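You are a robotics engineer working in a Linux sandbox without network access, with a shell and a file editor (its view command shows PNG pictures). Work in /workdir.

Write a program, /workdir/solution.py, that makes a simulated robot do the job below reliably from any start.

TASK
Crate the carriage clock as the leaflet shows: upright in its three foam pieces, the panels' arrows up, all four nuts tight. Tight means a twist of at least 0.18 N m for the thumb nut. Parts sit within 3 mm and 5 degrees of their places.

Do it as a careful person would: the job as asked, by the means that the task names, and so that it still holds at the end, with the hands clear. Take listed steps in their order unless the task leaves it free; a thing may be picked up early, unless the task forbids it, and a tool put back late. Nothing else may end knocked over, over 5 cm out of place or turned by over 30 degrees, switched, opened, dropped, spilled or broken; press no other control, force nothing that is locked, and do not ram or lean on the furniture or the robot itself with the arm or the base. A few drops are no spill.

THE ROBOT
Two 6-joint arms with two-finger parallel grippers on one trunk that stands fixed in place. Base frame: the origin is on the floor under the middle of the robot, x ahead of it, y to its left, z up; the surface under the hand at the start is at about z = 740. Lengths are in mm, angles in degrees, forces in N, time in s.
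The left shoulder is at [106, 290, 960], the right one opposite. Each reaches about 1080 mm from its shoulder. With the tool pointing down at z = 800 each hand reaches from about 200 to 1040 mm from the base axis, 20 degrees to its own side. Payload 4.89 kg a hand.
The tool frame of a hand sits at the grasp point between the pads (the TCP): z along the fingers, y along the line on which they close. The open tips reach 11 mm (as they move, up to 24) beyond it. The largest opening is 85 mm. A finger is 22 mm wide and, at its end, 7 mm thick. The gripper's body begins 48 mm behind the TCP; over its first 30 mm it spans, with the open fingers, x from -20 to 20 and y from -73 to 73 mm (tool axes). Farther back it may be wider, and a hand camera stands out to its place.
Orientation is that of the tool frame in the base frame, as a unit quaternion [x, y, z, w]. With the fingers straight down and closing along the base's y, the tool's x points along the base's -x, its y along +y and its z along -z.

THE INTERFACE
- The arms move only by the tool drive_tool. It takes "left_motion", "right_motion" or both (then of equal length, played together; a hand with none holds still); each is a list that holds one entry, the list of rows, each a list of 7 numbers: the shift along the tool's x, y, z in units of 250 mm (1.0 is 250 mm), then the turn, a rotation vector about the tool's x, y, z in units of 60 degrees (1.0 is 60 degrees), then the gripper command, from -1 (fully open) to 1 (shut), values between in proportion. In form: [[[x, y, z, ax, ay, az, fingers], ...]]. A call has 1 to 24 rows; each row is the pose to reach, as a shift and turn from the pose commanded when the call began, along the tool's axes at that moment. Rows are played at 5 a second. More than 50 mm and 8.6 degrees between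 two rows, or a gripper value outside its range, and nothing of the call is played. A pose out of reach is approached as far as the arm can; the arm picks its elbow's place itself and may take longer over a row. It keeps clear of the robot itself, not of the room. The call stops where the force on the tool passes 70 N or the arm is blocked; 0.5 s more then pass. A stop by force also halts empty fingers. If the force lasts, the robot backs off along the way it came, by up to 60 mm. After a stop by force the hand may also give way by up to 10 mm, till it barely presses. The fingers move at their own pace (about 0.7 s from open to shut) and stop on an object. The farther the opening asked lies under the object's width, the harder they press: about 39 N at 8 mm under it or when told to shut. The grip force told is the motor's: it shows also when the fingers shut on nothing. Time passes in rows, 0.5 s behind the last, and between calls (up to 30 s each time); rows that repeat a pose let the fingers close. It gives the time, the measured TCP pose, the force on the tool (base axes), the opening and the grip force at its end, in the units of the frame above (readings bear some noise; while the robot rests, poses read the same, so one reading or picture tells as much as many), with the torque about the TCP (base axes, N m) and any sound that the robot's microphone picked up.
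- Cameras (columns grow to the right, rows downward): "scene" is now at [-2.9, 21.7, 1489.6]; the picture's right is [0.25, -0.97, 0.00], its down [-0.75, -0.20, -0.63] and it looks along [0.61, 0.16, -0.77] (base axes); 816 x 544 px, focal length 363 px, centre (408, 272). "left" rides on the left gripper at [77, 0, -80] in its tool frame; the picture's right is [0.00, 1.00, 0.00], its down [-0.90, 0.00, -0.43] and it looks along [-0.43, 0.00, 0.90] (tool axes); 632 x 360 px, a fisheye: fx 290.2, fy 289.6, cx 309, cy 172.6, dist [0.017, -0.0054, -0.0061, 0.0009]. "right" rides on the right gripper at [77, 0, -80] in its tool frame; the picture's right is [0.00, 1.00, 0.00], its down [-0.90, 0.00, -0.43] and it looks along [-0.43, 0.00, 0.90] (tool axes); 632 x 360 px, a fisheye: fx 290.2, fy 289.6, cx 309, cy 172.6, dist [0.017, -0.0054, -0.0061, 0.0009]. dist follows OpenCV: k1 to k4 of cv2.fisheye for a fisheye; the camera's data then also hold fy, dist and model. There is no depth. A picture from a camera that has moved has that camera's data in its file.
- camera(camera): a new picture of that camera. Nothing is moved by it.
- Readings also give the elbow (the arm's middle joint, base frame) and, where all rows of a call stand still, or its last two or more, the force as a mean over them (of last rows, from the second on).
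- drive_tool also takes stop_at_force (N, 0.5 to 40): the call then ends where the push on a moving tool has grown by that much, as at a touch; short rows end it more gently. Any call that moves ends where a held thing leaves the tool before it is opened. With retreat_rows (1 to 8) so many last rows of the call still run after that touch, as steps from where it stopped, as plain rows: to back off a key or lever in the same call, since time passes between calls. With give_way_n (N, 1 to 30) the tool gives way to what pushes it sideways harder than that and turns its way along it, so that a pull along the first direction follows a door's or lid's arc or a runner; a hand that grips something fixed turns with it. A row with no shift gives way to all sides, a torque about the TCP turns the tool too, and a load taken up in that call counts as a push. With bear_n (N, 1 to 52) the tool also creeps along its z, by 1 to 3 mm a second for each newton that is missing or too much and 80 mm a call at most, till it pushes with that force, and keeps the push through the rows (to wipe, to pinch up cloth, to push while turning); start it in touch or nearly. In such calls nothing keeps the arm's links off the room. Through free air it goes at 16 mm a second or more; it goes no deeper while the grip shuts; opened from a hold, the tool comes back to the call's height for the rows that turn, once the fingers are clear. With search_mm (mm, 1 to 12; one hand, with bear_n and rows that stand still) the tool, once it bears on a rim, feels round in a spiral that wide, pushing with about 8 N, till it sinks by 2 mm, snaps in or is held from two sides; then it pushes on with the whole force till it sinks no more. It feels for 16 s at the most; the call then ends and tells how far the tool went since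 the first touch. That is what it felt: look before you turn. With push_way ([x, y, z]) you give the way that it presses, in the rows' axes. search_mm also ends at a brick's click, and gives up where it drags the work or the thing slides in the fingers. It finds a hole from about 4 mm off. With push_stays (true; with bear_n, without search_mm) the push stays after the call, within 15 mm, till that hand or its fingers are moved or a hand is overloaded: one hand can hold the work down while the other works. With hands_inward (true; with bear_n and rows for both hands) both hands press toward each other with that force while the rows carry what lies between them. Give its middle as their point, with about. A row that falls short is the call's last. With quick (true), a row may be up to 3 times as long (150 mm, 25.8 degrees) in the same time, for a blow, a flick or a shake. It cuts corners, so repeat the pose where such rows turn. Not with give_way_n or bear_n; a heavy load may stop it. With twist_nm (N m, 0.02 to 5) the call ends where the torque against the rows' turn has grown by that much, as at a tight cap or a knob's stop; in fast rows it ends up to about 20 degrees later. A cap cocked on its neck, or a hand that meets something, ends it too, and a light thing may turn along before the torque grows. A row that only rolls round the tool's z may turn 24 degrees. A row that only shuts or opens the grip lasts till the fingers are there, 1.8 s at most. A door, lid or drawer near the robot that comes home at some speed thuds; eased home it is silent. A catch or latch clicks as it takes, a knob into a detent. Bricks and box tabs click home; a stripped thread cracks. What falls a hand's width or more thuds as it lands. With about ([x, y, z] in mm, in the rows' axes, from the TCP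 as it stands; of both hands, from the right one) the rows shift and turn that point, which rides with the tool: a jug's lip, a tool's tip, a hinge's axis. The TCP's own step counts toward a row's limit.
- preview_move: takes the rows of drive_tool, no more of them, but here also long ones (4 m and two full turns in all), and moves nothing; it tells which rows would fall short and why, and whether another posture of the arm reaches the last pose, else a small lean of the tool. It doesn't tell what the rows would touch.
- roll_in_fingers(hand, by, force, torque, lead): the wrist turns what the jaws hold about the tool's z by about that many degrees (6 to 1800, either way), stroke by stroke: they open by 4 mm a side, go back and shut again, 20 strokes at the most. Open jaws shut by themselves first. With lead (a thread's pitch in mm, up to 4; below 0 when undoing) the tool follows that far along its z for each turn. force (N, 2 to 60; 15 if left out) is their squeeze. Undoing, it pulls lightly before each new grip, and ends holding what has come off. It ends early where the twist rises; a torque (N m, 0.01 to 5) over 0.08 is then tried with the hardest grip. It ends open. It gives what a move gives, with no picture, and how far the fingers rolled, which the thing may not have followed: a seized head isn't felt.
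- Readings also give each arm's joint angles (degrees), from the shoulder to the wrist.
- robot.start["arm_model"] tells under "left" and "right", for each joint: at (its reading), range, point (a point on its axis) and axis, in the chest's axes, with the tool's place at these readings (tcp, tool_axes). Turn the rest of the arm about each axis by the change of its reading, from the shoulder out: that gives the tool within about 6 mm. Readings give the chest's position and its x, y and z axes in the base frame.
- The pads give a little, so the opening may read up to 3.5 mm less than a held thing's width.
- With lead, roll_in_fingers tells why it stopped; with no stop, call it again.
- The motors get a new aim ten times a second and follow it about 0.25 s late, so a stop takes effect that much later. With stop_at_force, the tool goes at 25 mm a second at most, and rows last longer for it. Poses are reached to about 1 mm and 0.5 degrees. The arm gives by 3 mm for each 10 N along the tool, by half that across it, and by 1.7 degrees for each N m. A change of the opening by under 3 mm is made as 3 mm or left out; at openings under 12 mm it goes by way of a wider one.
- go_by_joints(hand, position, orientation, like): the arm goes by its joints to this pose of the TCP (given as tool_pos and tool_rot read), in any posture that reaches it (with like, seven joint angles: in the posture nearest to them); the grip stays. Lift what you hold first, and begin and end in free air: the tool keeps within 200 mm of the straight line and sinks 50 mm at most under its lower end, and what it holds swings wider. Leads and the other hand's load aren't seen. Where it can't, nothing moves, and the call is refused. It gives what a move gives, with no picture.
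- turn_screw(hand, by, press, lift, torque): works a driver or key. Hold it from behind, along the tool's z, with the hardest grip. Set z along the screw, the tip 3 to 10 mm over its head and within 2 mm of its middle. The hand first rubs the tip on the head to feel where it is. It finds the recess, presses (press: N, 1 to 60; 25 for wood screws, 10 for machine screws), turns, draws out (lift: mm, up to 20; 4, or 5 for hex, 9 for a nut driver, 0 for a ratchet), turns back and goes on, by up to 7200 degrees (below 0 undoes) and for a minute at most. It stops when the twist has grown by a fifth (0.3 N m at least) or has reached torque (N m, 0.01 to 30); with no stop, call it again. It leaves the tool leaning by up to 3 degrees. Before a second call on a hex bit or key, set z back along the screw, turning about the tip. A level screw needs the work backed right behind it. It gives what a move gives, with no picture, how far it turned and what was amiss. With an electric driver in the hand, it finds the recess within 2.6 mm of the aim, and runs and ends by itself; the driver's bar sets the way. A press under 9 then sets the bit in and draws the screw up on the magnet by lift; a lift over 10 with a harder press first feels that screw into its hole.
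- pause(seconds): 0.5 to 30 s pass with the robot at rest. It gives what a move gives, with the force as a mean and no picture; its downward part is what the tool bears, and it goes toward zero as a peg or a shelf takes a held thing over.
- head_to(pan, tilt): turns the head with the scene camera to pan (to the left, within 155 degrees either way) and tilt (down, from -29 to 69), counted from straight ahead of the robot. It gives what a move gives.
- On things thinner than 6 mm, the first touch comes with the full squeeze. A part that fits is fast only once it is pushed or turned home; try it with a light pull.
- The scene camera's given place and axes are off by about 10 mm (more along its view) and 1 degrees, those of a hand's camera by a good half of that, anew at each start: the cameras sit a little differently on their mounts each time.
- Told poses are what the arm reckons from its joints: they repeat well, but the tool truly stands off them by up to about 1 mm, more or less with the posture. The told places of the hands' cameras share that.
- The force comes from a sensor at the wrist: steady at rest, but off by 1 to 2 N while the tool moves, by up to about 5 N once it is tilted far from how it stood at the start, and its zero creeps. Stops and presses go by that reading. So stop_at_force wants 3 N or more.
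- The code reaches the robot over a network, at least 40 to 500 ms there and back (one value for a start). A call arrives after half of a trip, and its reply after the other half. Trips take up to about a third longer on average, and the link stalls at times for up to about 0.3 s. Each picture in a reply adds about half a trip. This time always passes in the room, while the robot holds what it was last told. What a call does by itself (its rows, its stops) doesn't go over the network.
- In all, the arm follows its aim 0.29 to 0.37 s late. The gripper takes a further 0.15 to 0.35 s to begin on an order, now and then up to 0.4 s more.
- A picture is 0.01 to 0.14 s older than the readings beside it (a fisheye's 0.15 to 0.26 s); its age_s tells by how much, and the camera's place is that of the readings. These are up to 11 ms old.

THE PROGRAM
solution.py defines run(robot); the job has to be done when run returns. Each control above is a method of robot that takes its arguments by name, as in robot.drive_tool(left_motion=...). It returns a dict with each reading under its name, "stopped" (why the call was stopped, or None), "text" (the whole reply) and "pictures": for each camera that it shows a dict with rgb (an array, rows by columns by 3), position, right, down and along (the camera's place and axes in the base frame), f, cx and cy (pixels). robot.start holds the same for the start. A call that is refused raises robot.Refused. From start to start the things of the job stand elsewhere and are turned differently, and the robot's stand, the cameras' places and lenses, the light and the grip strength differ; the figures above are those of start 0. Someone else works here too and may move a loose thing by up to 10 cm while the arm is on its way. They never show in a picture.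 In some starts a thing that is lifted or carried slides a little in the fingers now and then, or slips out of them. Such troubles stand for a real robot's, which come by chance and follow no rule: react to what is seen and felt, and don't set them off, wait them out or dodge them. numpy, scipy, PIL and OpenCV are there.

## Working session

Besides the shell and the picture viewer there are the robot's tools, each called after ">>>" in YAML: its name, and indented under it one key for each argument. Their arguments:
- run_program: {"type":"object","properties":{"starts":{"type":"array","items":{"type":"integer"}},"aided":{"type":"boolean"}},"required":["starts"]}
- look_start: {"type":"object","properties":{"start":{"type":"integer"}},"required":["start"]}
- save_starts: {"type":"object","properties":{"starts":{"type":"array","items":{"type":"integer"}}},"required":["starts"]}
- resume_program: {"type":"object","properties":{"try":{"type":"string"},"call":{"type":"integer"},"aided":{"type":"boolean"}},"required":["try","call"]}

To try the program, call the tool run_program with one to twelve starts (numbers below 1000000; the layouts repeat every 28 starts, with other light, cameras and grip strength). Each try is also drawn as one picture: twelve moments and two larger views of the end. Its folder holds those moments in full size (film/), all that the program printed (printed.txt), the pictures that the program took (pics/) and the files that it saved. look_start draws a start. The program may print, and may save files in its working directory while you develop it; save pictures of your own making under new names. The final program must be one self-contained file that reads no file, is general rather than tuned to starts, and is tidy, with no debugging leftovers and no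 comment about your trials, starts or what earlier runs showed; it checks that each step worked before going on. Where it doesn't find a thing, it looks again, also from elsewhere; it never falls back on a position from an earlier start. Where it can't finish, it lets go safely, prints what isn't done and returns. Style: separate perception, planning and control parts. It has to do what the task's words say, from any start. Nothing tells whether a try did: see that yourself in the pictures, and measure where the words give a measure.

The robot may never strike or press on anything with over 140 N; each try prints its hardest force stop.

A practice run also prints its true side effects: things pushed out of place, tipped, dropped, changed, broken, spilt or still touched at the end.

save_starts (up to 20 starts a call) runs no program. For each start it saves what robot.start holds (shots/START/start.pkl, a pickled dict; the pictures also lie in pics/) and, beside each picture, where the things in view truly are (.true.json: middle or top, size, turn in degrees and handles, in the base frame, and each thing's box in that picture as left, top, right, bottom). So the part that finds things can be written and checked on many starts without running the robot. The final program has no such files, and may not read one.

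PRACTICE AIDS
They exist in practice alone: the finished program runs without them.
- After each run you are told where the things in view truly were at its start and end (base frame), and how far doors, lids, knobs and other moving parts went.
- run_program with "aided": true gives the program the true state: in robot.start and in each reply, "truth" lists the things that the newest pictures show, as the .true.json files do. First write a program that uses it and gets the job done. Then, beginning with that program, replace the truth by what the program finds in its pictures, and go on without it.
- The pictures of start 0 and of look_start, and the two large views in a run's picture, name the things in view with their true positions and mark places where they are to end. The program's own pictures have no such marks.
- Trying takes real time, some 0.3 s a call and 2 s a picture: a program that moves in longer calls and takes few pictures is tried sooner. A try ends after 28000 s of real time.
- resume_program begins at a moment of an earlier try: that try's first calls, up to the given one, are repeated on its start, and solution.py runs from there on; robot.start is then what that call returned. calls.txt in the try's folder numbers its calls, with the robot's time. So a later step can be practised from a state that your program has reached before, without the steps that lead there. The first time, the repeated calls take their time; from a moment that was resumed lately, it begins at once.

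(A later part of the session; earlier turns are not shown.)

>>> run_program:
  starts: [0,1,3,5,6,9,12,13,14,17,22,24]

```text
start 0: the program ran to its end; ended at 1913 s after 597 calls; force stops 0; side effects: none; picture: runs/015_start0/film.png
truly, at the start (base frame, mm): crate base middle [577.0, 220.0, 826.0], turned -92.0 degrees; foam cradle middle [486.0, 394.0, 757.0], turned -82.0 degrees; foam collar middle [750.0, 567.0, 767.0], turned 26.0 degrees; foam pad middle [468.0, 590.0, 750.0], turned -173.0 degrees; carriage clock middle [607.0, 412.0, 778.0], turned 23.0 degrees; corner post middle [495.0, -124.0, 769.0], turned 8.0 degrees; side panel middle [424.0, -211.0, 800.0], turned -98.0 degrees; corner post middle [405.0, -45.0, 795.0], turned 71.0 degrees; side panel middle [463.0, -217.0, 800.0], turned -98.0 degrees; corner post middle [411.0, 76.0, 795.0], turned -179.0 degrees; side panel middle [505.0, -238.0, 800.0], turned -98.0 degrees; corner post middle [404.0, 125.0, 795.0], turned 47.0 degrees; side panel middle [543.0, -229.0, 800.0], turned -98.0 degrees; crate top middle [763.0, -153.0, 750.0], turned 86.0 degrees; clamp bar middle [589.0, -14.0, 746.0], turned -87.0 degrees; clamp bar middle [641.0, -5.0, 746.0], turned -90.0 degrees
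truly, at the end (base frame, mm): crate base middle [579.0, 213.0, 826.0], turned -61.0 degrees; foam cradle middle [577.0, 214.0, 783.0], turned -61.0 degrees; foam collar middle [577.0, 215.0, 827.0], turned 119.0 degrees; foam pad middle [468.0, 590.0, 750.0], turned -173.0 degrees; carriage clock middle [577.0, 214.0, 816.0], turned -61.0 degrees; corner post middle [551.0, 119.0, 821.0], turned 111.0 degrees; side panel middle [637.0, 246.0, 820.0], turned -61.0 degrees; corner post middle [605.0, 306.0, 821.0], turned -158.0 degrees; side panel middle [471.0, -176.0, 800.0], turned -99.0 degrees; corner post middle [672.0, 186.0, 821.0], turned 126.0 degrees; side panel middle [507.0, -226.0, 800.0], turned -98.0 degrees; corner post middle [486.0, 240.0, 821.0], turned -58.0 degrees; side panel middle [545.0, 274.0, 820.0], turned -151.0 degrees; crate top middle [763.0, -153.0, 750.0], turned 86.0 degrees; clamp bar middle [589.0, -14.0, 746.0], turned -87.0 degrees; clamp bar middle [641.0, -5.0, 746.0], turned -90.0 degrees
panel: the panel did not go in
panel: something is in the panel's way
Stopped: the panel could not be put in.
Not done: panel, panel, pad, top, bar, bar, nut, nut, nut, nut

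start 1: the program ran to its end; ended at 924 s after 396 calls; force stops 0; side effects: none; picture: runs/015_start1/film.png
truly, at the start (base frame, mm): crate base middle [575.0, 95.0, 826.0], turned -90.0 degrees; foam cradle middle [467.0, 321.0, 757.0], turned -6.0 degrees; foam collar middle [722.0, 471.0, 767.0], turned -30.0 degrees; foam pad middle [481.0, 488.0, 750.0], turned -106.0 degrees; carriage clock middle [621.0, 296.0, 778.0], turned -7.0 degrees; corner post middle [438.0, -110.0, 803.0], turned -83.0 degrees; side panel middle [425.0, -299.0, 800.0], turned -89.0 degrees; corner post middle [447.0, -177.0, 803.0], turned 7.0 degrees; side panel middle [465.0, -298.0, 800.0], turned -89.0 degrees; corner post middle [526.0, -147.0, 803.0], turned -9.0 degrees; side panel middle [505.0, -297.0, 800.0], turned -89.0 degrees; corner post middle [510.0, -30.0, 776.0], turned 1.0 degrees; side panel middle [545.0, -296.0, 800.0], turned -89.0 degrees; crate top middle [696.0, -283.0, 750.0], turned -86.0 degrees; clamp bar middle [580.0, -90.0, 746.0], turned -90.0 degrees; clamp bar middle [638.0, -90.0, 746.0], turned -90.0 degrees
truly, at the end (base frame, mm): crate base middle [587.0, 75.0, 826.0], turned -110.0 degrees; foam cradle middle [586.0, 77.0, 783.0], turned -19.0 degrees; foam collar middle [585.0, 76.0, 827.0], turned 70.0 degrees; foam pad middle [481.0, 488.0, 750.0], turned -106.0 degrees; carriage clock middle [585.0, 77.0, 816.0], turned -110.0 degrees; corner post middle [674.0, 117.0, 821.0], turned 151.0 degrees; side panel middle [615.0, -108.0, 755.0], turned 140.0 degrees; corner post middle [499.0, 34.0, 821.0], turned -13.0 degrees; side panel middle [465.0, -298.0, 800.0], turned -89.0 degrees; corner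 post middle [546.0, 163.0, 821.0], turned -117.0 degrees; side panel middle [505.0, -297.0, 800.0], turned -89.0 degrees; corner post middle [627.0, -12.0, 821.0], turned -17.0 degrees; side panel middle [545.0, -296.0, 800.0], turned -89.0 degrees; crate top middle [697.0, -284.0, 750.0], turned -85.0 degrees; clamp bar middle [578.0, -90.0, 746.0], turned -90.0 degrees; clamp bar middle [629.0, -119.0, 746.0], turned -85.0 degrees
post: the crate is not where it was
post: the post is not where it was
Stopped: the panel could not be put in.
Not done: panel, panel, panel, panel, pad, top, bar, bar, nut, nut, nut, nut

start 3: the program ran to its end; ended at 1608 s after 490 calls; force stops 0; side effects: none; picture: runs/015_start3/film.png
truly, at the start (base frame, mm): crate base middle [675.0, 145.0, 826.0], turned -90.0 degrees; foam cradle middle [579.0, 382.0, 757.0], turned -5.0 degrees; foam collar middle [752.0, 526.0, 767.0], turned 3.0 degrees; foam pad middle [590.0, 572.0, 750.0], turned -90.0 degrees; carriage clock middle [702.0, 397.0, 778.0], turned 95.0 degrees; corner post middle [523.0, 84.0, 755.0], turned -167.0 degrees; side panel middle [554.0, -246.0, 800.0], turned -108.0 degrees; corner post middle [494.0, -165.0, 755.0], turned 166.0 degrees; side panel middle [588.0, -258.0, 800.0], turned -108.0 degrees; corner post middle [594.0, -80.0, 803.0], turned 22.0 degrees; side panel middle [626.0, -270.0, 800.0], turned -108.0 degrees; corner post middle [597.0, -5.0, 803.0], turned -169.0 degrees; side panel middle [664.0, -283.0, 800.0], turned -108.0 degrees; crate top middle [863.0, -238.0, 750.0], turned 1.0 degrees; clamp bar middle [672.0, -67.0, 746.0], turned -88.0 degrees; clamp bar middle [750.0, -42.0, 746.0], turned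 -93.0 degrees
truly, at the end (base frame, mm): crate base middle [629.0, 178.0, 826.0], turned -62.0 degrees; foam cradle middle [631.0, 176.0, 783.0], turned 28.0 degrees; foam collar middle [631.0, 176.0, 827.0], turned -152.0 degrees; foam pad middle [590.0, 572.0, 750.0], turned -90.0 degrees; carriage clock middle [631.0, 176.0, 816.0], turned -62.0 degrees; corner post middle [600.0, 85.0, 821.0], turned 20.0 degrees; side panel middle [690.0, 208.0, 820.0], turned -64.0 degrees; corner post middle [536.0, 206.0, 821.0], turned -160.0 degrees; side panel middle [600.0, -232.0, 804.0], turned -26.0 degrees; corner post middle [722.0, 149.0, 821.0], turned 121.0 degrees; side panel middle [621.0, -293.0, 800.0], turned -109.0 degrees; corner post middle [658.0, 270.0, 821.0], turned -149.0 degrees; side panel middle [662.0, -296.0, 800.0], turned -109.0 degrees; crate top middle [863.0, -238.0, 750.0], turned 1.0 degrees; clamp bar middle [672.0, -67.0, 746.0], turned -88.0 degrees; clamp bar middle [750.0, -42.0, 746.0], turned -93.0 degrees
panel: the panel lies otherwise than planned
panel: the panel lies otherwise than planned
Stopped: the panel could not be put in.
Not done: panel, panel, panel, pad, top, bar, bar, nut, nut, nut, nut

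start 5: the program ran to its end; ended at 1474 s after 470 calls; force stops 0; side effects: none; picture: runs/015_start5/film.png
truly, at the start (base frame, mm): crate base middle [575.0, 195.0, 826.0], turned -90.0 degrees; foam cradle middle [509.0, 374.0, 757.0], turned 107.0 degrees; foam collar middle [730.0, 551.0, 767.0], turned -88.0 degrees; foam pad middle [538.0, 553.0, 750.0], turned 7.0 degrees; carriage clock middle [634.0, 370.0, 778.0], turned 168.0 degrees; corner post middle [441.0, 13.0, 803.0], turned -96.0 degrees; side panel middle [433.0, -194.0, 800.0], turned -92.0 degrees; corner post middle [475.0, 72.0, 795.0], turned -39.0 degrees; side panel middle [473.0, -195.0, 800.0], turned -92.0 degrees; corner post middle [634.0, -189.0, 795.0], turned 123.0 degrees; side panel middle [513.0, -197.0, 800.0], turned -92.0 degrees; corner post middle [518.0, -19.0, 803.0], turned -88.0 degrees; side panel middle [553.0, -198.0, 800.0], turned -92.0 degrees; crate top middle [773.0, -147.0, 750.0], turned -102.0 degrees; clamp bar middle [591.0, -14.0, 746.0], turned -87.0 degrees; clamp bar middle [638.0, 10.0, 746.0], turned -90.0 degrees
truly, at the end (base frame, mm): crate base middle [571.0, 215.0, 826.0], turned -97.0 degrees; foam cradle middle [580.0, 207.0, 783.0], turned 83.0 degrees; foam collar middle [583.0, 207.0, 827.0], turned 173.0 degrees; foam pad middle [538.0, 553.0, 750.0], turned 7.0 degrees; carriage clock middle [582.0, 206.0, 816.0], turned -97.0 degrees; corner post middle [683.0, 214.0, 785.0], turned 39.0 degrees; side panel middle [433.0, -194.0, 800.0], turned -92.0 degrees; corner post middle [166.0, 10.0, 61.0], turned 11.0 degrees; side panel middle [473.0, -195.0, 800.0], turned -92.0 degrees; corner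 post middle [475.0, 458.0, 755.0], turned -80.0 degrees; side panel middle [513.0, -197.0, 800.0], turned -92.0 degrees; corner post middle [677.0, 167.0, 755.0], turned -161.0 degrees; side panel middle [553.0, -198.0, 800.0], turned -92.0 degrees; crate top middle [773.0, -147.0, 750.0], turned -102.0 degrees; clamp bar middle [591.0, -14.0, 746.0], turned -87.0 degrees; clamp bar middle [638.0, 10.0, 746.0], turned -90.0 degrees
post: the post left the fingers
post: the post left the fingers
Stopped: the post could not be put in.
Not done: post, post, post, post, panel, panel, panel, panel, pad, top, bar, bar, nut, nut, nut, nut

start 6: the program ran to its end; ended at 2081 s after 504 calls; force stops 0; side effects: none; picture: runs/015_start6/film.png
truly, at the start (base frame, mm): crate base middle [725.0, 45.0, 826.0], turned -90.0 degrees; foam cradle middle [722.0, 225.0, 757.0], turned -91.0 degrees; foam collar middle [913.0, 362.0, 767.0], turned 85.0 degrees; foam pad middle [631.0, 384.0, 750.0], turned -90.0 degrees; carriage clock middle [760.0, 479.0, 778.0], turned 18.0 degrees; corner post middle [588.0, 127.0, 795.0], turned -11.0 degrees; side panel middle [591.0, -392.0, 800.0], turned -78.0 degrees; corner post middle [580.0, 57.0, 795.0], turned -166.0 degrees; side panel middle [630.0, -383.0, 800.0], turned -78.0 degrees; corner post middle [652.0, -189.0, 803.0], turned 98.0 degrees; side panel middle [669.0, -375.0, 800.0], turned -78.0 degrees; corner post middle [692.0, -69.0, 777.0], turned -90.0 degrees; side panel middle [708.0, -367.0, 800.0], turned -78.0 degrees; crate top middle [855.0, -332.0, 750.0], turned -94.0 degrees; clamp bar middle [730.0, -140.0, 746.0], turned -90.0 degrees; clamp bar middle [788.0, -140.0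, 746.0], turned -90.0 degrees
truly, at the end (base frame, mm): crate base middle [722.0, 45.0, 826.0], turned -90.0 degrees; corner post middle [653.0, -23.0, 821.0], turned -1.0 degrees; corner post middle [654.0, 114.0, 821.0], turned -90.0 degrees; corner post middle [789.0, -24.0, 821.0], turned 90.0 degrees; side panel middle [721.0, -24.0, 820.0], turned 0.0 degrees; side panel middle [654.0, 45.0, 820.0], turned 90.0 degrees; crate top middle [722.0, 45.0, 886.0], turned -90.0 degrees; clamp bar middle [791.0, 45.0, 888.0], turned -90.0 degrees; clamp bar middle [655.0, 46.0, 888.0], turned -90.0 degrees; thumb nut middle [790.0, -23.0, 901.0], turned 178.0 degrees; thumb nut middle [791.0, 113.0, 901.0], turned -116.0 degrees; thumb nut middle [654.0, -22.0, 901.0], turned -124.0 degrees; thumb nut middle [655.0, 114.0, 901.0], turned -109.0 degrees; label middle [684.0, -775.0, 815.0], turned -90.0 degrees; white lead middle [669.0, 690.0, 742.0]; white lead middle [669.0, 796.0, 742.0]
The clock is crated.

start 9: the program ran to its end; ended at 1143 s after 387 calls; force stops 0; side effects: none; picture: runs/015_start9/film.png
truly, at the start (base frame, mm): crate base middle [575.0, 95.0, 826.0], turned -90.0 degrees; foam cradle middle [499.0, 301.0, 757.0], turned -168.0 degrees; foam collar middle [772.0, 497.0, 767.0], turned 70.0 degrees; foam pad middle [495.0, 519.0, 750.0], turned 176.0 degrees; carriage clock middle [633.0, 288.0, 778.0], turned 122.0 degrees; corner post middle [639.0, -220.0, 795.0], turned -9.0 degrees; side panel middle [450.0, -319.0, 800.0], turned -85.0 degrees; corner post middle [404.0, -51.0, 795.0], turned 153.0 degrees; side panel middle [489.0, -316.0, 800.0], turned -85.0 degrees; corner post middle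 [503.0, -121.0, 803.0], turned -50.0 degrees; side panel middle [529.0, -313.0, 800.0], turned -85.0 degrees; corner post middle [500.0, -29.0, 795.0], turned 106.0 degrees; side panel middle [569.0, -310.0, 800.0], turned -85.0 degrees; crate top middle [761.0, -280.0, 750.0], turned -3.0 degrees; clamp bar middle [591.0, -93.0, 746.0], turned -88.0 degrees; clamp bar middle [638.0, -90.0, 746.0], turned -90.0 degrees
truly, at the end (base frame, mm): crate base middle [597.0, 91.0, 826.0], turned -101.0 degrees; foam cradle middle [596.0, 88.0, 783.0], turned 168.0 degrees; foam collar middle [596.0, 88.0, 827.0], turned -11.0 degrees; foam pad middle [495.0, 519.0, 750.0], turned 176.0 degrees; carriage clock middle [597.0, 87.0, 816.0], turned -102.0 degrees; corner post middle [650.0, 10.0, 821.0], turned 86.0 degrees; side panel middle [663.0, 76.0, 820.0], turned 77.0 degrees; corner post middle [678.0, 144.0, 821.0], turned 176.0 degrees; side panel middle [565.0, -395.0, 760.0], turned -99.0 degrees; corner post middle [543.0, 172.0, 821.0], turned -109.0 degrees; side panel middle [611.0, 156.0, 820.0], turned -11.0 degrees; corner post middle [516.0, 37.0, 821.0], turned -17.0 degrees; side panel middle [582.0, 23.0, 820.0], turned -12.0 degrees; crate top middle [761.0, -280.0, 750.0], turned -3.0 degrees; clamp bar middle [591.0, -93.0, 746.0], turned -88.0 degrees; clamp bar middle [638.0, -92.0, 746.0], turned -90.0 degrees
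panel: the panel did not go in
panel: something is in the panel's way
Stopped: the panel could not be put in.
Not done: panel, pad, top, bar, bar, nut, nut, nut, nut

start 12: the program ran to its end; ended at 1868 s after 491 calls; force stops 0; side effects: none; picture: runs/015_start12/film.png
truly, at the start (base frame, mm): crate base middle [625.0, 45.0, 826.0], turned -90.0 degrees; foam cradle middle [550.0, 251.0, 757.0], turned -93.0 degrees; foam collar middle [775.0, 464.0, 767.0], turned -5.0 degrees; foam pad middle [552.0, 413.0, 750.0], turned -98.0 degrees; carriage clock middle [668.0, 267.0, 778.0], turned 160.0 degrees; corner post middle [471.0, -136.0, 803.0], turned -86.0 degrees; side panel middle [496.0, -352.0, 800.0], turned -88.0 degrees; corner post middle [476.0, -203.0, 803.0], turned 4.0 degrees; side panel middle [536.0, -350.0, 800.0], turned -88.0 degrees; corner post middle [544.0, -199.0, 803.0], turned 94.0 degrees; side panel middle [576.0, -349.0, 800.0], turned -88.0 degrees; corner post middle [535.0, -75.0, 795.0], turned -72.0 degrees; side panel middle [616.0, -348.0, 800.0], turned -88.0 degrees; crate top middle [743.0, -315.0, 750.0], turned -90.0 degrees; clamp bar middle [612.0, -151.0, 746.0], turned -90.0 degrees; clamp bar middle [688.0, -140.0, 746.0], turned -90.0 degrees
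truly, at the end (base frame, mm): crate base middle [622.0, 48.0, 826.0], turned -90.0 degrees; corner post middle [554.0, -21.0, 821.0], turned -1.0 degrees; corner post middle [690.0, -21.0, 821.0], turned 96.0 degrees; side panel middle [622.0, -21.0, 820.0], turned -1.0 degrees; corner post middle [553.0, 115.0, 821.0], turned -89.0 degrees; side panel middle [554.0, 47.0, 820.0], turned -89.0 degrees; crate top middle [621.0, 48.0, 886.0], turned -89.0 degrees; clamp bar middle [690.0, 48.0, 888.0], turned -90.0 degrees; clamp bar middle [554.0, 46.0, 888.0], turned 90.0 degrees; thumb nut middle [553.0, 115.0, 901.0], turned 22.0 degrees; thumb nut middle [690.0, -20.0, 901.0], turned 78.0 degrees; thumb nut middle [554.0, -21.0, 901.0], turned 26.0 degrees; thumb nut middle [689.0, 116.0, 901.0], turned 82.0 degrees; label middle [584.0, -775.0, 815.0], turned -90.0 degrees; white lead middle [569.0, 690.0, 742.0]; label feeder middle [621.0, -775.0, 777.0], turned -90.0 degrees
collar: the collar left the fingers
The clock is crated.

start 13: the program ran to its end; ended at 3061 s after 915 calls; force stops 0; side effects: none; picture: runs/015_start13/film.png
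truly, at the start (base frame, mm): crate base middle [675.0, 145.0, 826.0], turned -90.0 degrees; foam cradle middle [568.0, 329.0, 757.0], turned 112.0 degrees; foam collar middle [863.0, 481.0, 767.0], turned 162.0 degrees; foam pad middle [594.0, 527.0, 750.0], turned -6.0 degrees; carriage clock middle [713.0, 336.0, 778.0], turned 122.0 degrees; corner post middle [557.0, -33.0, 803.0], turned -90.0 degrees; side panel middle [547.0, -226.0, 800.0], turned -93.0 degrees; corner post middle [720.0, -180.0, 795.0], turned -103.0 degrees; side panel middle [587.0, -228.0, 800.0], turned -93.0 degrees; corner post middle [625.0, -102.0, 803.0], turned 90.0 degrees; side panel middle [627.0, -230.0, 800.0], turned -93.0 degrees; corner post middle [625.0, -34.0, 803.0], turned 180.0 degrees; side panel middle [667.0, -231.0, 800.0], turned -93.0 degrees; crate top middle [870.0, -200.0, 750.0], turned -165.0 degrees; clamp bar middle [692.0, -49.0, 746.0], turned -86.0 degrees; clamp bar middle [738.0, -40.0, 746.0], turned -90.0 degrees
truly, at the end (base frame, mm): crate base middle [686.0, 133.0, 826.0], turned -112.0 degrees; foam collar middle [686.0, 133.0, 827.0], turned -113.0 degrees; foam pad middle [685.0, 133.0, 864.0], turned -113.0 degrees; carriage clock middle [687.0, 134.0, 816.0], turned -113.0 degrees; corner post middle [650.0, 222.0, 821.0], turned -112.0 degrees; side panel middle [662.0, 71.0, 820.0], turned 157.0 degrees; corner post middle [597.0, 97.0, 821.0], turned -17.0 degrees; side panel middle [622.0, 159.0, 820.0], turned -114.0 degrees; corner post middle [724.0, 45.0, 821.0], turned 68.0 degrees; side panel middle [751.0, 109.0, 824.0], turned 154.0 degrees; corner post middle [775.0, 169.0, 821.0], turned 157.0 degrees; side panel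 middle [712.0, 197.0, 820.0], turned -23.0 degrees; crate top middle [866.0, -205.0, 750.0], turned -164.0 degrees; clamp bar middle [692.0, -49.0, 746.0], turned -86.0 degrees; clamp bar middle [736.0, -60.0, 746.0], turned -89.0 degrees; thumb nut middle [751.0, 428.0, 747.0], turned -156.0 degrees
panel: something is in the panel's way
panel: the panel lies otherwise than planned
Stopped: the top could not be put in.
Not done: top, bar, bar, nut, nut, nut, nut

start 14: the program ran to its end; ended at 1930 s after 596 calls; force stops 0; side effects: none; picture: runs/015_start14/film.png
truly, at the start (base frame, mm): crate base middle [725.0, 95.0, 826.0], turned -90.0 degrees; foam cradle middle [640.0, 300.0, 757.0], turned -90.0 degrees; foam collar middle [792.0, 466.0, 767.0], turned -6.0 degrees; foam pad middle [630.0, 481.0, 750.0], turned -85.0 degrees; carriage clock middle [913.0, 432.0, 778.0], turned -1.0 degrees; corner post middle [555.0, -59.0, 795.0], turned -176.0 degrees; side panel middle [592.0, -311.0, 800.0], turned -98.0 degrees; corner post middle [785.0, -284.0, 795.0], turned -86.0 degrees; side panel middle [628.0, -322.0, 800.0], turned -98.0 degrees; corner post middle [667.0, -226.0, 769.0], turned 82.0 degrees; side panel middle [671.0, -323.0, 800.0], turned -98.0 degrees; corner post middle [610.0, 18.0, 763.0], turned -12.0 degrees; side panel middle [711.0, -327.0, 800.0], turned -98.0 degrees; crate top middle [915.0, -239.0, 750.0], turned -172.0 degrees; clamp bar middle [733.0, -95.0, 746.0], turned -85.0 degrees; clamp bar middle [788.0, -90.0, 746.0], turned -90.0 degrees
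truly, at the end (base frame, mm): crate base middle [718.0, 99.0, 826.0], turned -92.0 degrees; foam cradle middle [717.0, 99.0, 783.0], turned -91.0 degrees; foam collar middle [717.0, 97.0, 827.0], turned -92.0 degrees; foam pad middle [630.0, 481.0, 750.0], turned -85.0 degrees; carriage clock middle [718.0, 99.0, 816.0], turned -92.0 degrees; corner post middle [787.0, 165.0, 821.0], turned 176.0 degrees; side panel middle [785.0, 95.0, 820.0], turned -91.0 degrees; corner post middle [647.0, 33.0, 821.0], turned -2.0 degrees; side panel middle [625.0, -384.0, 801.0], turned -97.0 degrees; corner post middle [651.0, 169.0, 821.0], turned -100.0 degrees; side panel middle [678.0, -274.0, 800.0], turned -98.0 degrees; corner post middle [783.0, 28.0, 821.0], turned 88.0 degrees; side panel middle [702.0, -391.0, 800.0], turned -98.0 degrees; crate top middle [915.0, -239.0, 750.0], turned -172.0 degrees; clamp bar middle [733.0, -95.0, 746.0], turned -85.0 degrees; clamp bar middle [787.0, -95.0, 746.0], turned -90.0 degrees
cradle: the cradle left the fingers
cradle: the fingers did not get to the cradle
Stopped: the panel could not be put in.
Not done: panel, panel, panel, pad, top, bar, bar, nut, nut, nut, nut

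start 17: the program ran to its end; ended at 2124 s after 587 calls; force stops 0; side effects: none; picture: runs/015_start17/film.png
truly, at the start (base frame, mm): crate base middle [673.0, 65.0, 826.0], turned -95.0 degrees; foam cradle middle [588.0, 260.0, 757.0], turned -101.0 degrees; foam collar middle [798.0, 464.0, 767.0], turned -177.0 degrees; foam pad middle [607.0, 417.0, 750.0], turned -86.0 degrees; carriage clock middle [712.0, 242.0, 778.0], turned 89.0 degrees; corner post middle [613.0, -74.0, 795.0], turned 12.0 degrees; side panel middle [527.0, -345.0, 800.0], turned -96.0 degrees; corner post middle [555.0, -191.0, 803.0], turned 150.0 degrees; side panel middle [567.0, -349.0, 800.0], turned -96.0 degrees; corner post middle [718.0, -301.0, 795.0], turned 3.0 degrees; side panel middle [607.0, -353.0, 800.0], turned -96.0 degrees; corner post middle [626.0, -171.0, 803.0], turned 15.0 degrees; side panel middle [647.0, -357.0, 800.0], turned -96.0 degrees; crate top middle [864.0, -318.0, 750.0], turned 96.0 degrees; clamp bar middle [688.0, -152.0, 746.0], turned -88.0 degrees; clamp bar middle [737.0, -138.0, 746.0], turned -91.0 degrees
truly, at the end (base frame, mm): crate base middle [655.0, 68.0, 826.0], turned -93.0 degrees; corner post middle [590.0, 139.0, 821.0], turned -97.0 degrees; corner post middle [584.0, 3.0, 821.0], turned -4.0 degrees; side panel middle [652.0, -1.0, 820.0], turned 177.0 degrees; corner post middle [720.0, -4.0, 821.0], turned 94.0 degrees; side panel middle [586.0, 71.0, 820.0], turned 88.0 degrees; crate top middle [656.0, 69.0, 886.0], turned -93.0 degrees; clamp bar middle [588.0, 73.0, 888.0], turned -93.0 degrees; clamp bar middle [723.0, 65.0, 888.0], turned 87.0 degrees; thumb nut middle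 [726.0, 133.0, 901.0], turned 174.0 degrees; thumb nut middle [584.0, 3.0, 901.0], turned -60.0 degrees; thumb nut middle [591.0, 139.0, 901.0], turned 52.0 degrees; thumb nut middle [720.0, -3.0, 901.0], turned -108.0 degrees; label middle [634.0, -775.0, 815.0], turned -90.0 degrees; white lead middle [619.0, 690.0, 742.0]; white lead middle [619.0, 796.0, 742.0]
nut: the nut left the fingers
nut: the nut left the fingers
The clock is crated.

start 22: the program ran to its end; ended at 1912 s after 534 calls; force stops 0; side effects: none; picture: runs/015_start22/film.png
truly, at the start (base frame, mm): crate base middle [529.0, 60.0, 826.0], turned -92.0 degrees; foam cradle middle [445.0, 267.0, 757.0], turned -106.0 degrees; foam collar middle [612.0, 465.0, 767.0], turned 87.0 degrees; foam pad middle [440.0, 458.0, 750.0], turned -37.0 degrees; carriage clock middle [643.0, 309.0, 778.0], turned -134.0 degrees; corner post middle [389.0, -108.0, 803.0], turned -85.0 degrees; side panel middle [364.0, -360.0, 800.0], turned -92.0 degrees; corner post middle [363.0, -41.0, 795.0], turned -175.0 degrees; side panel middle [404.0, -361.0, 800.0], turned -92.0 degrees; corner post middle [451.0, -235.0, 795.0], turned -48.0 degrees; side panel middle [444.0, -362.0, 800.0], turned -92.0 degrees; corner post middle [649.0, -204.0, 795.0], turned 103.0 degrees; side panel middle [484.0, -363.0, 800.0], turned -92.0 degrees; crate top middle [638.0, -335.0, 750.0], turned -86.0 degrees; clamp bar middle [530.0, -140.0, 746.0], turned -90.0 degrees; clamp bar middle [575.0, -139.0, 746.0], turned -88.0 degrees
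truly, at the end (base frame, mm): crate base middle [526.0, 62.0, 826.0], turned -92.0 degrees; corner post middle [455.0, -3.0, 821.0], turned -4.0 degrees; side panel middle [522.0, -7.0, 820.0], turned 177.0 degrees; corner post middle [459.0, 133.0, 821.0], turned -92.0 degrees; side panel middle [458.0, 64.0, 820.0], turned -92.0 degrees; corner post middle [590.0, -9.0, 821.0], turned 92.0 degrees; crate top middle [526.0, 62.0, 886.0], turned -92.0 degrees; clamp bar middle [595.0, 60.0, 888.0], turned -92.0 degrees; clamp bar middle [459.0, 64.0, 888.0], turned 88.0 degrees; thumb nut middle [455.0, -3.0, 901.0], turned 27.0 degrees; thumb nut middle [460.0, 133.0, 901.0], turned 143.0 degrees; thumb nut middle [591.0, -8.0, 901.0], turned -1.0 degrees; thumb nut middle [596.0, 128.0, 901.0], turned 175.0 degrees; label middle [484.0, -775.0, 815.0], turned -90.0 degrees; label feeder middle [521.0, -775.0, 777.0], turned -90.0 degrees; white lead middle [469.0, 690.0, 742.0]
pad: the pad did not go in
pad: the pad is not where it was
The clock is crated.

start 24: the program ran to its end; ended at 1765 s after 501 calls; force stops 0; side effects: none; picture: runs/015_start24/film.png
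truly, at the start (base frame, mm): crate base middle [577.0, 0.0, 826.0], turned -87.0 degrees; foam cradle middle [486.0, 184.0, 757.0], turned -97.0 degrees; foam collar middle [711.0, 341.0, 767.0], turned -143.0 degrees; foam pad middle [532.0, 382.0, 750.0], turned 10.0 degrees; carriage clock middle [635.0, 201.0, 778.0], turned -85.0 degrees; corner post middle [534.0, -269.0, 803.0], turned -56.0 degrees; side panel middle [416.0, -419.0, 800.0], turned -91.0 degrees; corner post middle [476.0, -263.0, 803.0], turned 15.0 degrees; side panel middle [456.0, -419.0, 800.0], turned -91.0 degrees; corner post middle [399.0, -269.0, 795.0], turned 90.0 degrees; side panel middle [496.0, -419.0, 800.0], turned -91.0 degrees; corner post middle [528.0, -185.0, 803.0], turned 176.0 degrees; side panel middle [536.0, -420.0, 800.0], turned -91.0 degrees; crate top middle [739.0, -377.0, 750.0], turned -87.0 degrees; clamp bar middle [585.0, -203.0, 746.0], turned -88.0 degrees; clamp bar middle [638.0, -190.0, 746.0], turned -90.0 degrees
truly, at the end (base frame, mm): crate base middle [573.0, -2.0, 826.0], turned -89.0 degrees; corner post middle [504.0, 65.0, 821.0], turned -90.0 degrees; corner post middle [507.0, -71.0, 821.0], turned 1.0 degrees; corner post middle [643.0, -70.0, 821.0], turned 91.0 degrees; side panel middle [576.0, -71.0, 820.0], turned -179.0 degrees; side panel middle [505.0, -2.0, 820.0], turned 91.0 degrees; crate top middle [573.0, -2.0, 886.0], turned -89.0 degrees; clamp bar middle [641.0, -1.0, 888.0], turned -90.0 degrees; clamp bar middle [505.0, -2.0, 888.0], turned -90.0 degrees; thumb nut middle [506.0, -71.0, 901.0], turned 131.0 degrees; thumb nut middle [504.0, 65.0, 901.0], turned -54.0 degrees; thumb nut middle [640.0, 67.0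, 901.0], turned 144.0 degrees; thumb nut middle [642.0, -69.0, 901.0], turned 93.0 degrees; label middle [534.0, -825.0, 815.0], turned -90.0 degrees; white lead middle [519.0, 746.0, 742.0]; white lead middle [519.0, 640.0, 742.0]
collar: the collar is caught
The clock is crated.
```

```bash
cd /workdir; cp solution.py /tmp/sol_015.py; cp -r src /tmp/src_015
cat dev/lg; for s in 0 1 3 5 6 9 12 13 14 17 22 24; do echo "--- $s"; grep -E "^(PRINT|END)" runs/015_start$s/log.txt | cut -c1-90 | uniq -c | head -30; done
```

```text
#!/bin/bash
# lg RUN START [from-pattern] : compact log
sed -e 's/np.float64(\([^)]*\))/\1/g' -e 's/stop_at_force/saf/; s/the force on the tool changed by as much as was asked/TOUCH/; s/stopped in row \([0-9]*\) ([a-z]* hand):/r\1/; s/ M \[[^]]*\]//; s/, / /g' /workdir/runs/$1_start$2/log.txt | sed -n "/${3:-=====}/,\$p" | cut -c1-${W:-170}
--- 0
      1 PRINT panel: the panel did not go in
      1 PRINT panel: something is in the panel's way
      1 PRINT panel: the fingers did not close on the panel
      2 PRINT panel: something is in the panel's way
      1 PRINT panel: the panel did not go in
      1 PRINT panel: the panel lies otherwise than planned
      6 PRINT panel: no way was found to take the panel
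      1 PRINT Stopped: the panel could not be put in.
      1 PRINT Not done: panel, panel, pad, top, bar, bar, nut, nut, nut, nut
      1 END t 1912.7 real 3264
--- 1
      1 PRINT post: the crate is not where it was
      1 PRINT post: the post is not where it was
      1 PRINT panel: the panel does not sit right
      2 PRINT panel: the fingers did not close on the panel
      7 PRINT panel: no way was found to take the panel
      1 PRINT Stopped: the panel could not be put in.
      1 PRINT Not done: panel, panel, panel, panel, pad, top, bar, bar, nut, nut, nut, nut
      1 END t 924.3 real 1665
--- 3
      2 PRINT panel: the panel lies otherwise than planned
      1 PRINT panel: the panel did not go in
      1 PRINT panel: the panel lies otherwise than planned
      2 PRINT panel: the panel did not go in
      1 PRINT panel: the panel lies otherwise than planned
      3 PRINT panel: no way was found to take the panel
      1 PRINT Stopped: the panel could not be put in.
      1 PRINT Not done: panel, panel, panel, pad, top, bar, bar, nut, nut, nut, nut
      1 END t 1608.0 real 2879
--- 5
      3 PRINT post: the post left the fingers
      1 PRINT post: the post did not go in
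      1 PRINT post: the post is not where it was
      1 PRINT post: the post lies otherwise than planned
      1 PRINT post: the post did not go in
      1 PRINT post: the post is not where it was
      1 PRINT post: the post lies otherwise than planned
      1 PRINT post: the way was blocked
      1 PRINT Stopped: the post could not be put in.
      1 PRINT Not done: post, post, post, post, panel, panel, panel, panel, pad, top, bar, bar, nu
      1 END t 1474.0 real 2708
--- 6
      1 PRINT The clock is crated.
      1 END t 2080.7 real 3621
--- 9
      1 PRINT panel: the panel did not go in
      1 PRINT panel: something is in the panel's way
      1 PRINT panel: the panel is not where it was
      8 PRINT panel: no way was found to take the panel
      1 PRINT Stopped: the panel could not be put in.
      1 PRINT Not done: panel, pad, top, bar, bar, nut, nut, nut, nut
      1 END t 1143.2 real 2138
--- 12
      1 PRINT collar: the collar left the fingers
      1 PRINT The clock is crated.
      1 END t 1868.4 real 3107
--- 13
      1 PRINT panel: something is in the panel's way
      1 PRINT panel: the panel lies otherwise than planned
      1 PRINT panel: something is in the panel's way
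      1 PRINT panel: the panel lies otherwise than planned
      1 PRINT panel: the fingers did not get to the panel
      4 PRINT top: the top did not go in
      1 PRINT top: the top lies otherwise than planned
      1 PRINT top: the top left the fingers
      1 PRINT top: the top did not go in
      1 PRINT top: the top lies otherwise than planned
      1 PRINT top: the top did not go in
      1 PRINT top: the top lies otherwise than planned
      1 PRINT Stopped: the top could not be put in.
      1 PRINT Not done: top, bar, bar, nut, nut, nut, nut
      1 END t 3061.4 real 6049
--- 14
      1 PRINT cradle: the cradle left the fingers
      1 PRINT cradle: the fingers did not get to the cradle
      2 PRINT panel: something is in the panel's way
      1 PRINT panel: the panel did not go in
      1 PRINT panel: the panel lies otherwise than planned
      6 PRINT panel: no way was found to take the panel
      1 PRINT Stopped: the panel could not be put in.
      1 PRINT Not done: panel, panel, panel, pad, top, bar, bar, nut, nut, nut, nut
      1 END t 1929.9 real 3054
--- 17
      3 PRINT nut: the nut left the fingers
      1 PRINT The clock is crated.
      1 END t 2123.9 real 3458
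--- 22
      1 PRINT pad: the pad did not go in
      2 PRINT pad: the pad is not where it was
      1 PRINT The clock is crated.
      1 END t 1911.7 real 3229
--- 24
      1 PRINT collar: the collar is caught
      1 PRINT The clock is crated.
      1 END t 1764.7 real 3226
```

View /workdir/runs/015_start6/film.png

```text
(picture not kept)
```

```bash
cd /workdir; W=330 dev/lg 015 6 "===== 15" | grep -v "^  view" | head -60 | cut -c1-330 | grep -v -E "^(left_|right_|chest|head|t:)"
```

```text
===== 15 nut call 395 t 1098.7 real 1521
== plan nut left slot [556 255 747] tilt 0 lean 0 heading -51 open 44 44 cost 4.17
   #396 drive r  11 t 1105.6 [520.2 -343.1 1029.6] F[-0.9 0.8 -0.2] w 42.0 0.0   e[-1.3 0.9 1.7] c[-1.4 0.7 1.0] a0.3
   #397 drive r  11 t 1108.9 [400.7 -700.2 1080.5] F[-0.3 0.8 -0.2] w 42.0 0.1   e[0.7 -0.2 0.5] c[-1.9 1.0 2.8] a0.1
   #398 drive l  20 t 1114.1 [683.3 44.4 969.4] F[-1.1 -0.1 0.5] w 57.6 0.0   e[0.6 0.1 -0.0] c[-0.2 1.4 -2.7] a0.1
  crate [0.78] 900 [-0.61  0.25  0.72 -0.08 -0.01  0.45]
   #400 drive l  15 t 1119.1 [556.3 255.3 884.1] F[-0.9 -0.2 0.7] w 43.5 0.1   e[-0.3 -0.2 0.2] c[-3.6 -0.3 -1.4] a0.2
   #401 drive l saf=5 1 t 1120.9 [556.3 255.7 864.8] F[-1.1 0.6 0.6] w 43.5 0.0   e[-0.3 0.2 0.3] c[-3.9 -0.0 -1.1] a0.2
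  track nut [0.85] [ 1.    0.93  0.16 -0.   -0.    0.01]
   #403 drive l saf=4.0 2 t 1124.8 [557.6 256.3 811.5] F[-0.7 0.0 0.4] w 43.5 0.0   e[-0.1 -0.0 -0.2] c[-3.9 -0.0 -1.2] a0.5
  track nut [0.8] [ 0.24 -0.22  0.15  0.    0.   -0.15]
   #405 drive l saf=4.0 8 t 1128.7 [557.9 256.4 769.8] F[-1.6 0.1 0.6] w 43.5 0.1   e[-0.0 0.3 -0.0] c[-3.8 0.6 -1.3] a0.3
  short [0.25 0.17 0.  ]
   #406 drive l  2 t 1130.8 [557.8 256.4 769.9] F[-1.5 0.1 1.5] w 26.8 22.8   e[-0.1 0.0 0.1] c[-3.9 0.6 -1.2] a0.3
   #407 drive l saf=3.9000000000000004 5 t 1137.0 [557.6 256.4 895.1] F[-1.4 -0.7 0.0] w 26.8 22.6   e[-0.2 0.0 0.1] c[-4.1 -0.1 -1.0] a0.0
  load nut [0.69 0.71] [-1.5  -0.08  1.35  0.05 -0.27  0.  ]
   #409 drive l  17 t 1142.3 [723.8 112.8 965.6] F[-1.6 0.2 0.7] w 26.0 22.3   e[0.9 0.2 -0.3] c[-0.9 2.5 -2.1] a0.3
   #410 drive l  5 t 1144.4 [789.6 112.4 965.7] F[-1.5 0.0 0.0] w 26.0 23.0   e[0.1 -0.2 -0.2] c[-0.8 3.5 -2.1] a0.4
  load nut [0.69 0.62] [ 0.01  0.01  0.   -0.    0.   -0.  ]
  crate [0.75] 429 [ 0.39 -0.21  0.99 -0.03 -0.04 -0.1 ]
  off 0.94 [ -0.39  -0.21 -10.49]
   #412 drive l saf=5 2 t 1146.9 [788.8 112.1 955.4] F[-0.6 0.3 -0.1] w 26.0 22.6   e[-0.4 -0.1 0.2] c[-1.2 3.5 -1.9] a0.4
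  load nut [0.71 0.64] [-0.    0.01  0.   -0.    0.   -0.  ]
  crate [0.78] 343 [-0.13  0.58  0.94 -0.02 -0.04 -0.52]
  off 2.09 [ 1.6  -0.4  -0.23]
   #414 drive l saf=5 3 t 1149.7 [790.5 112.0 955.5] F[-1.3 0.0 0.4] w 26.0 22.8   e[0.1 0.3 0.3] c[-1.1 3.8 -1.5] a0.4
  load nut [0.65 0.59] [ 0.01  0.02  0.   -0.    0.   -0.  ]
  crate [0.78] 351 [ 0.31 -0.25  1.11 -0.02 -0.04  0.07]
  off 1.07 [-0.46 -0.53 -0.15]
   #416 drive l saf=4 16 t 1153.4 [790.2 112.0 940.0] F[0.2 0.9 -0.1] w 26.0 22.3 r10 (left hand): TOUCH  
  height 13.65
   #417 drive l bear_n=8.0 search_mm=2 2 t 1168.0 [791.2 113.6 929.1] F[-1.7 -1.6 0.9] w 25.6 22.3 r2 (left hand): it sank and bears again or is held from two sides {'the left tool went since the first touch': [0.6 1.7 -0.7]} 
   #418 roll_ l by=1080 lead=1.0 torque=0.3 0 t 1237.1 [791.6 114.3 925.6] F[-0.7 0.3 1.2] w 39.1 0.0  {'fingers rolled': 1080.0 'strokes': 7} 
[-0.37 0.35 1.01]
fingers rolled: 1080.0
strokes: 7
   #419 roll_ l by=1080 lead=1.0 torque=0.3 0 t 1301.7 [792.3 114.0 922.4] F[-1.1 0.5 0.5] w 39.1 0.1  {'fingers rolled': 900.0 'strokes': 6} 
 [-1.37 0.38 0.61]
```

```bash
cd /workdir; W=175 dev/lg 015 14 "===== 3" | grep -v "^  view" | head -42
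```

```text
===== 3 post call 193 t 480.0 real 722
== plan post left slot [554 -60 794] tilt 0 lean 0 heading 3 open 48 48 cost 3.34
   #194 drive l  20 t 486.0 [554.6 -60.1 949.0] F[0.5 0.5 0.2] w 47.6 0.1   e[0.6 0.2 -0.5] c[-0.7 1.0 -0.2] a0.4
  track post [0.73] [-1.29 -1.48 -0.08 -0.    0.01  1.41]
   #196 drive l saf=4.0 2 t 489.8 [554.4 -59.2 896.9] F[0.3 -0.1 0.7] w 47.6 0.0   e[-0.8 -0.4 0.5] c[-1.4 0.7 0.3] a0.5
  track post [0.76] [-0.25  0.03  0.02 -0.   -0.01  0.06]
   #198 drive l saf=4.0 9 t 493.9 [556.0 -58.2 853.7] F[0.4 -0.2 0.7] w 47.6 0.0   e[0.5 0.6 -0.7] c[-1.0 1.2 -0.4] a0.5
  short [-0.55  0.58  0.73]
   #199 drive l  2 t 495.7 [556.1 -58.3 853.8] F[-0.1 -0.2 1.2] w 29.9 33.7   e[0.1 -0.1 0.1] c[-0.9 1.1 -0.3] a0.5
   #200 drive l saf=3.9000000000000004 5 t 501.8 [555.8 -58.0 979.1] F[0.0 0.1 -1.0] w 29.9 34.3   e[-0.3 0.3 -0.0] c[-1.5 1.1 -0.4] a0.0
  load post [0.72 0.81] [-0.85  0.03  0.03  0.46  0.5   0.15]
   #202 drive l  20 t 507.6 [793.3 164.7 1047.1] F[0.2 0.2 -0.4] w 29.9 33.5   e[-0.0 1.0 -1.3] c[-0.3 0.4 -0.4] a0.5
  load post [0.48 0.76] [-0.44 -0.04  4.61 -0.34  0.99  0.02]
  crate [0.75] 462 [ 0.65 -0.97  0.34 -0.01 -0.04  0.26]
  off 3.36 [-1.78 -1.08 -5.23]
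   #204 drive l saf=5 2 t 510.0 [791.8 163.2 1042.0] F[0.1 0.2 0.2] w 29.9 33.7   e[0.3 -0.4 0.1] c[-0.1 0.0 -0.3] a0.5
  load post [0.76 0.74] [-0.01 -0.01  0.    0.   -0.   -0.  ]
  crate [0.72] 492 [-0.08 -0.13  0.27 -0.   -0.02 -0.35]
  off 0.39 [-0.03  0.05 -0.17]
   #206 drive l saf=4 19 t 517.3 [791.8 163.3 937.7] F[0.0 -0.1 -1.0] w 29.9 34.2 r11 (left hand): TOUCH  
  height 52.87
   #207 drive l bear_n=8.0 search_mm=2 2 t 538.2 [791.4 163.5 884.3] F[2.9 -2.0 6.9] w 29.9 33.7  {'the left tool went since the first touch': [-0.7 0.2 -0.1]} 
   #208 drive l  2 t 540.9 [791.4 163.5 884.3] F[0.0 0.2 0.1] w 48.3 0.0   e[0.0 0.0 0.0] c[0.0 0.0 0.0] a0.2
   #209 drive l  11 t 544.1 [789.8 164.4 940.1] F[0.0 0.1 0.1] w 48.3 0.0   e[-1.6 0.9 -4.2] c[-1.5 0.9 -4.2] a1.0
  crate [0.75] 514 [-0.54 -0.61  0.28 -0.02 -0.09  0.37]
  track post [0.71] [ 0.19  0.24 -0.3   0.31 -0.32 -0.52]
  seated post 0.71 False [ 0.18  0.58 -0.    0.    0.   -0.23]
===== 4 post call 210 t 544.1 real 818
== plan post right bench [ 560. -460.  795.] [ 560 -460  755] tilt 90 lean -50 heading -0 open 48 48 cost 11.52
   #211 drive l  6 t 549.7 [723.3 164.8 946.1] F[0.3 -0.3 0.7] w 48.3 0.0   e[-0.2 0.4 -0.5] c[-1.6 0.2 -4.6] a0.0
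   #212 drive l  18 t 554.3 [401.4 700.3 1082.1] F[0.3 -0.3 -0.2] w 48.3 0.0   e[1.4 0.3 2.1] c[-8.6 -4.5 -1.9] a0.3
   #213 drive r  12 t 558.7 [554.3 -267.8 1019.2] F[-0.2 0.4 0.5] w 47.6 0.0   e[-0.3 -0.8 -0.2] c[-0.7 -2.1 -0.8] a0.1
   #214 drive r  11 t 562.0 [683.3 95.2 970.4] F[-0.7 -0.5 -0.1] w 47.6 0.1   e[-0.2 -0.1 0.1] c[-1.9 -1.7 0.7] a0.2
  crate [0.78] 857 [ 0.18 -0.1  -0.16  0.06  0.    0.03]
   #216 drive r  16 t 567.8 [633.0 -459.1 947.7] F[-0.4 2.0 0.7] w 47.6 0.0   e[-0.7 0.9 0.3] c[0.3 -1.0 -0.9] a0.5
   #217 drive r  5 t 569.9 [633.2 -460.4 886.6] F[0.2 1.1 1.7] w 47.6 0.0   e[-0.5 -0.4 0.1] c[-0.2 -1.1 -0.9] a0.3
   #218 drive r saf=5 2 t 572.9 [634.2 -459.8 838.6] F[-0.4 1.1 1.9] w 47.6 0.0   e[0.5 0.2 0.3] c[0.4 -0.6 -0.5] a0.6
  track post [0.83] [ 0.58 -0.78  0.45  0.02  0.18  0.06]
   #220 drive r saf=4.0 2 t 576.7 [599.8 -461.1 798.3] F[0.0 0.2 2.2] w 47.6 0.1   e[-0.3 -0.4 -0.2] c[0.1 -1.1 -0.6] a0.2
  track post [0.83] [-0.11 -0.08  0.15 -0.35 -0.03 -0.14]
   #222 drive r saf=4.0 7 t 580.4 [573.6 -460.3 766.1] F[-0.8 0.8 1.9] w 47.6 0.0   e[0.3 0.2 -0.2] c[0.3 -1.0 -0.8] a0.5
  short [-0.33  0.19 -0.04]
```

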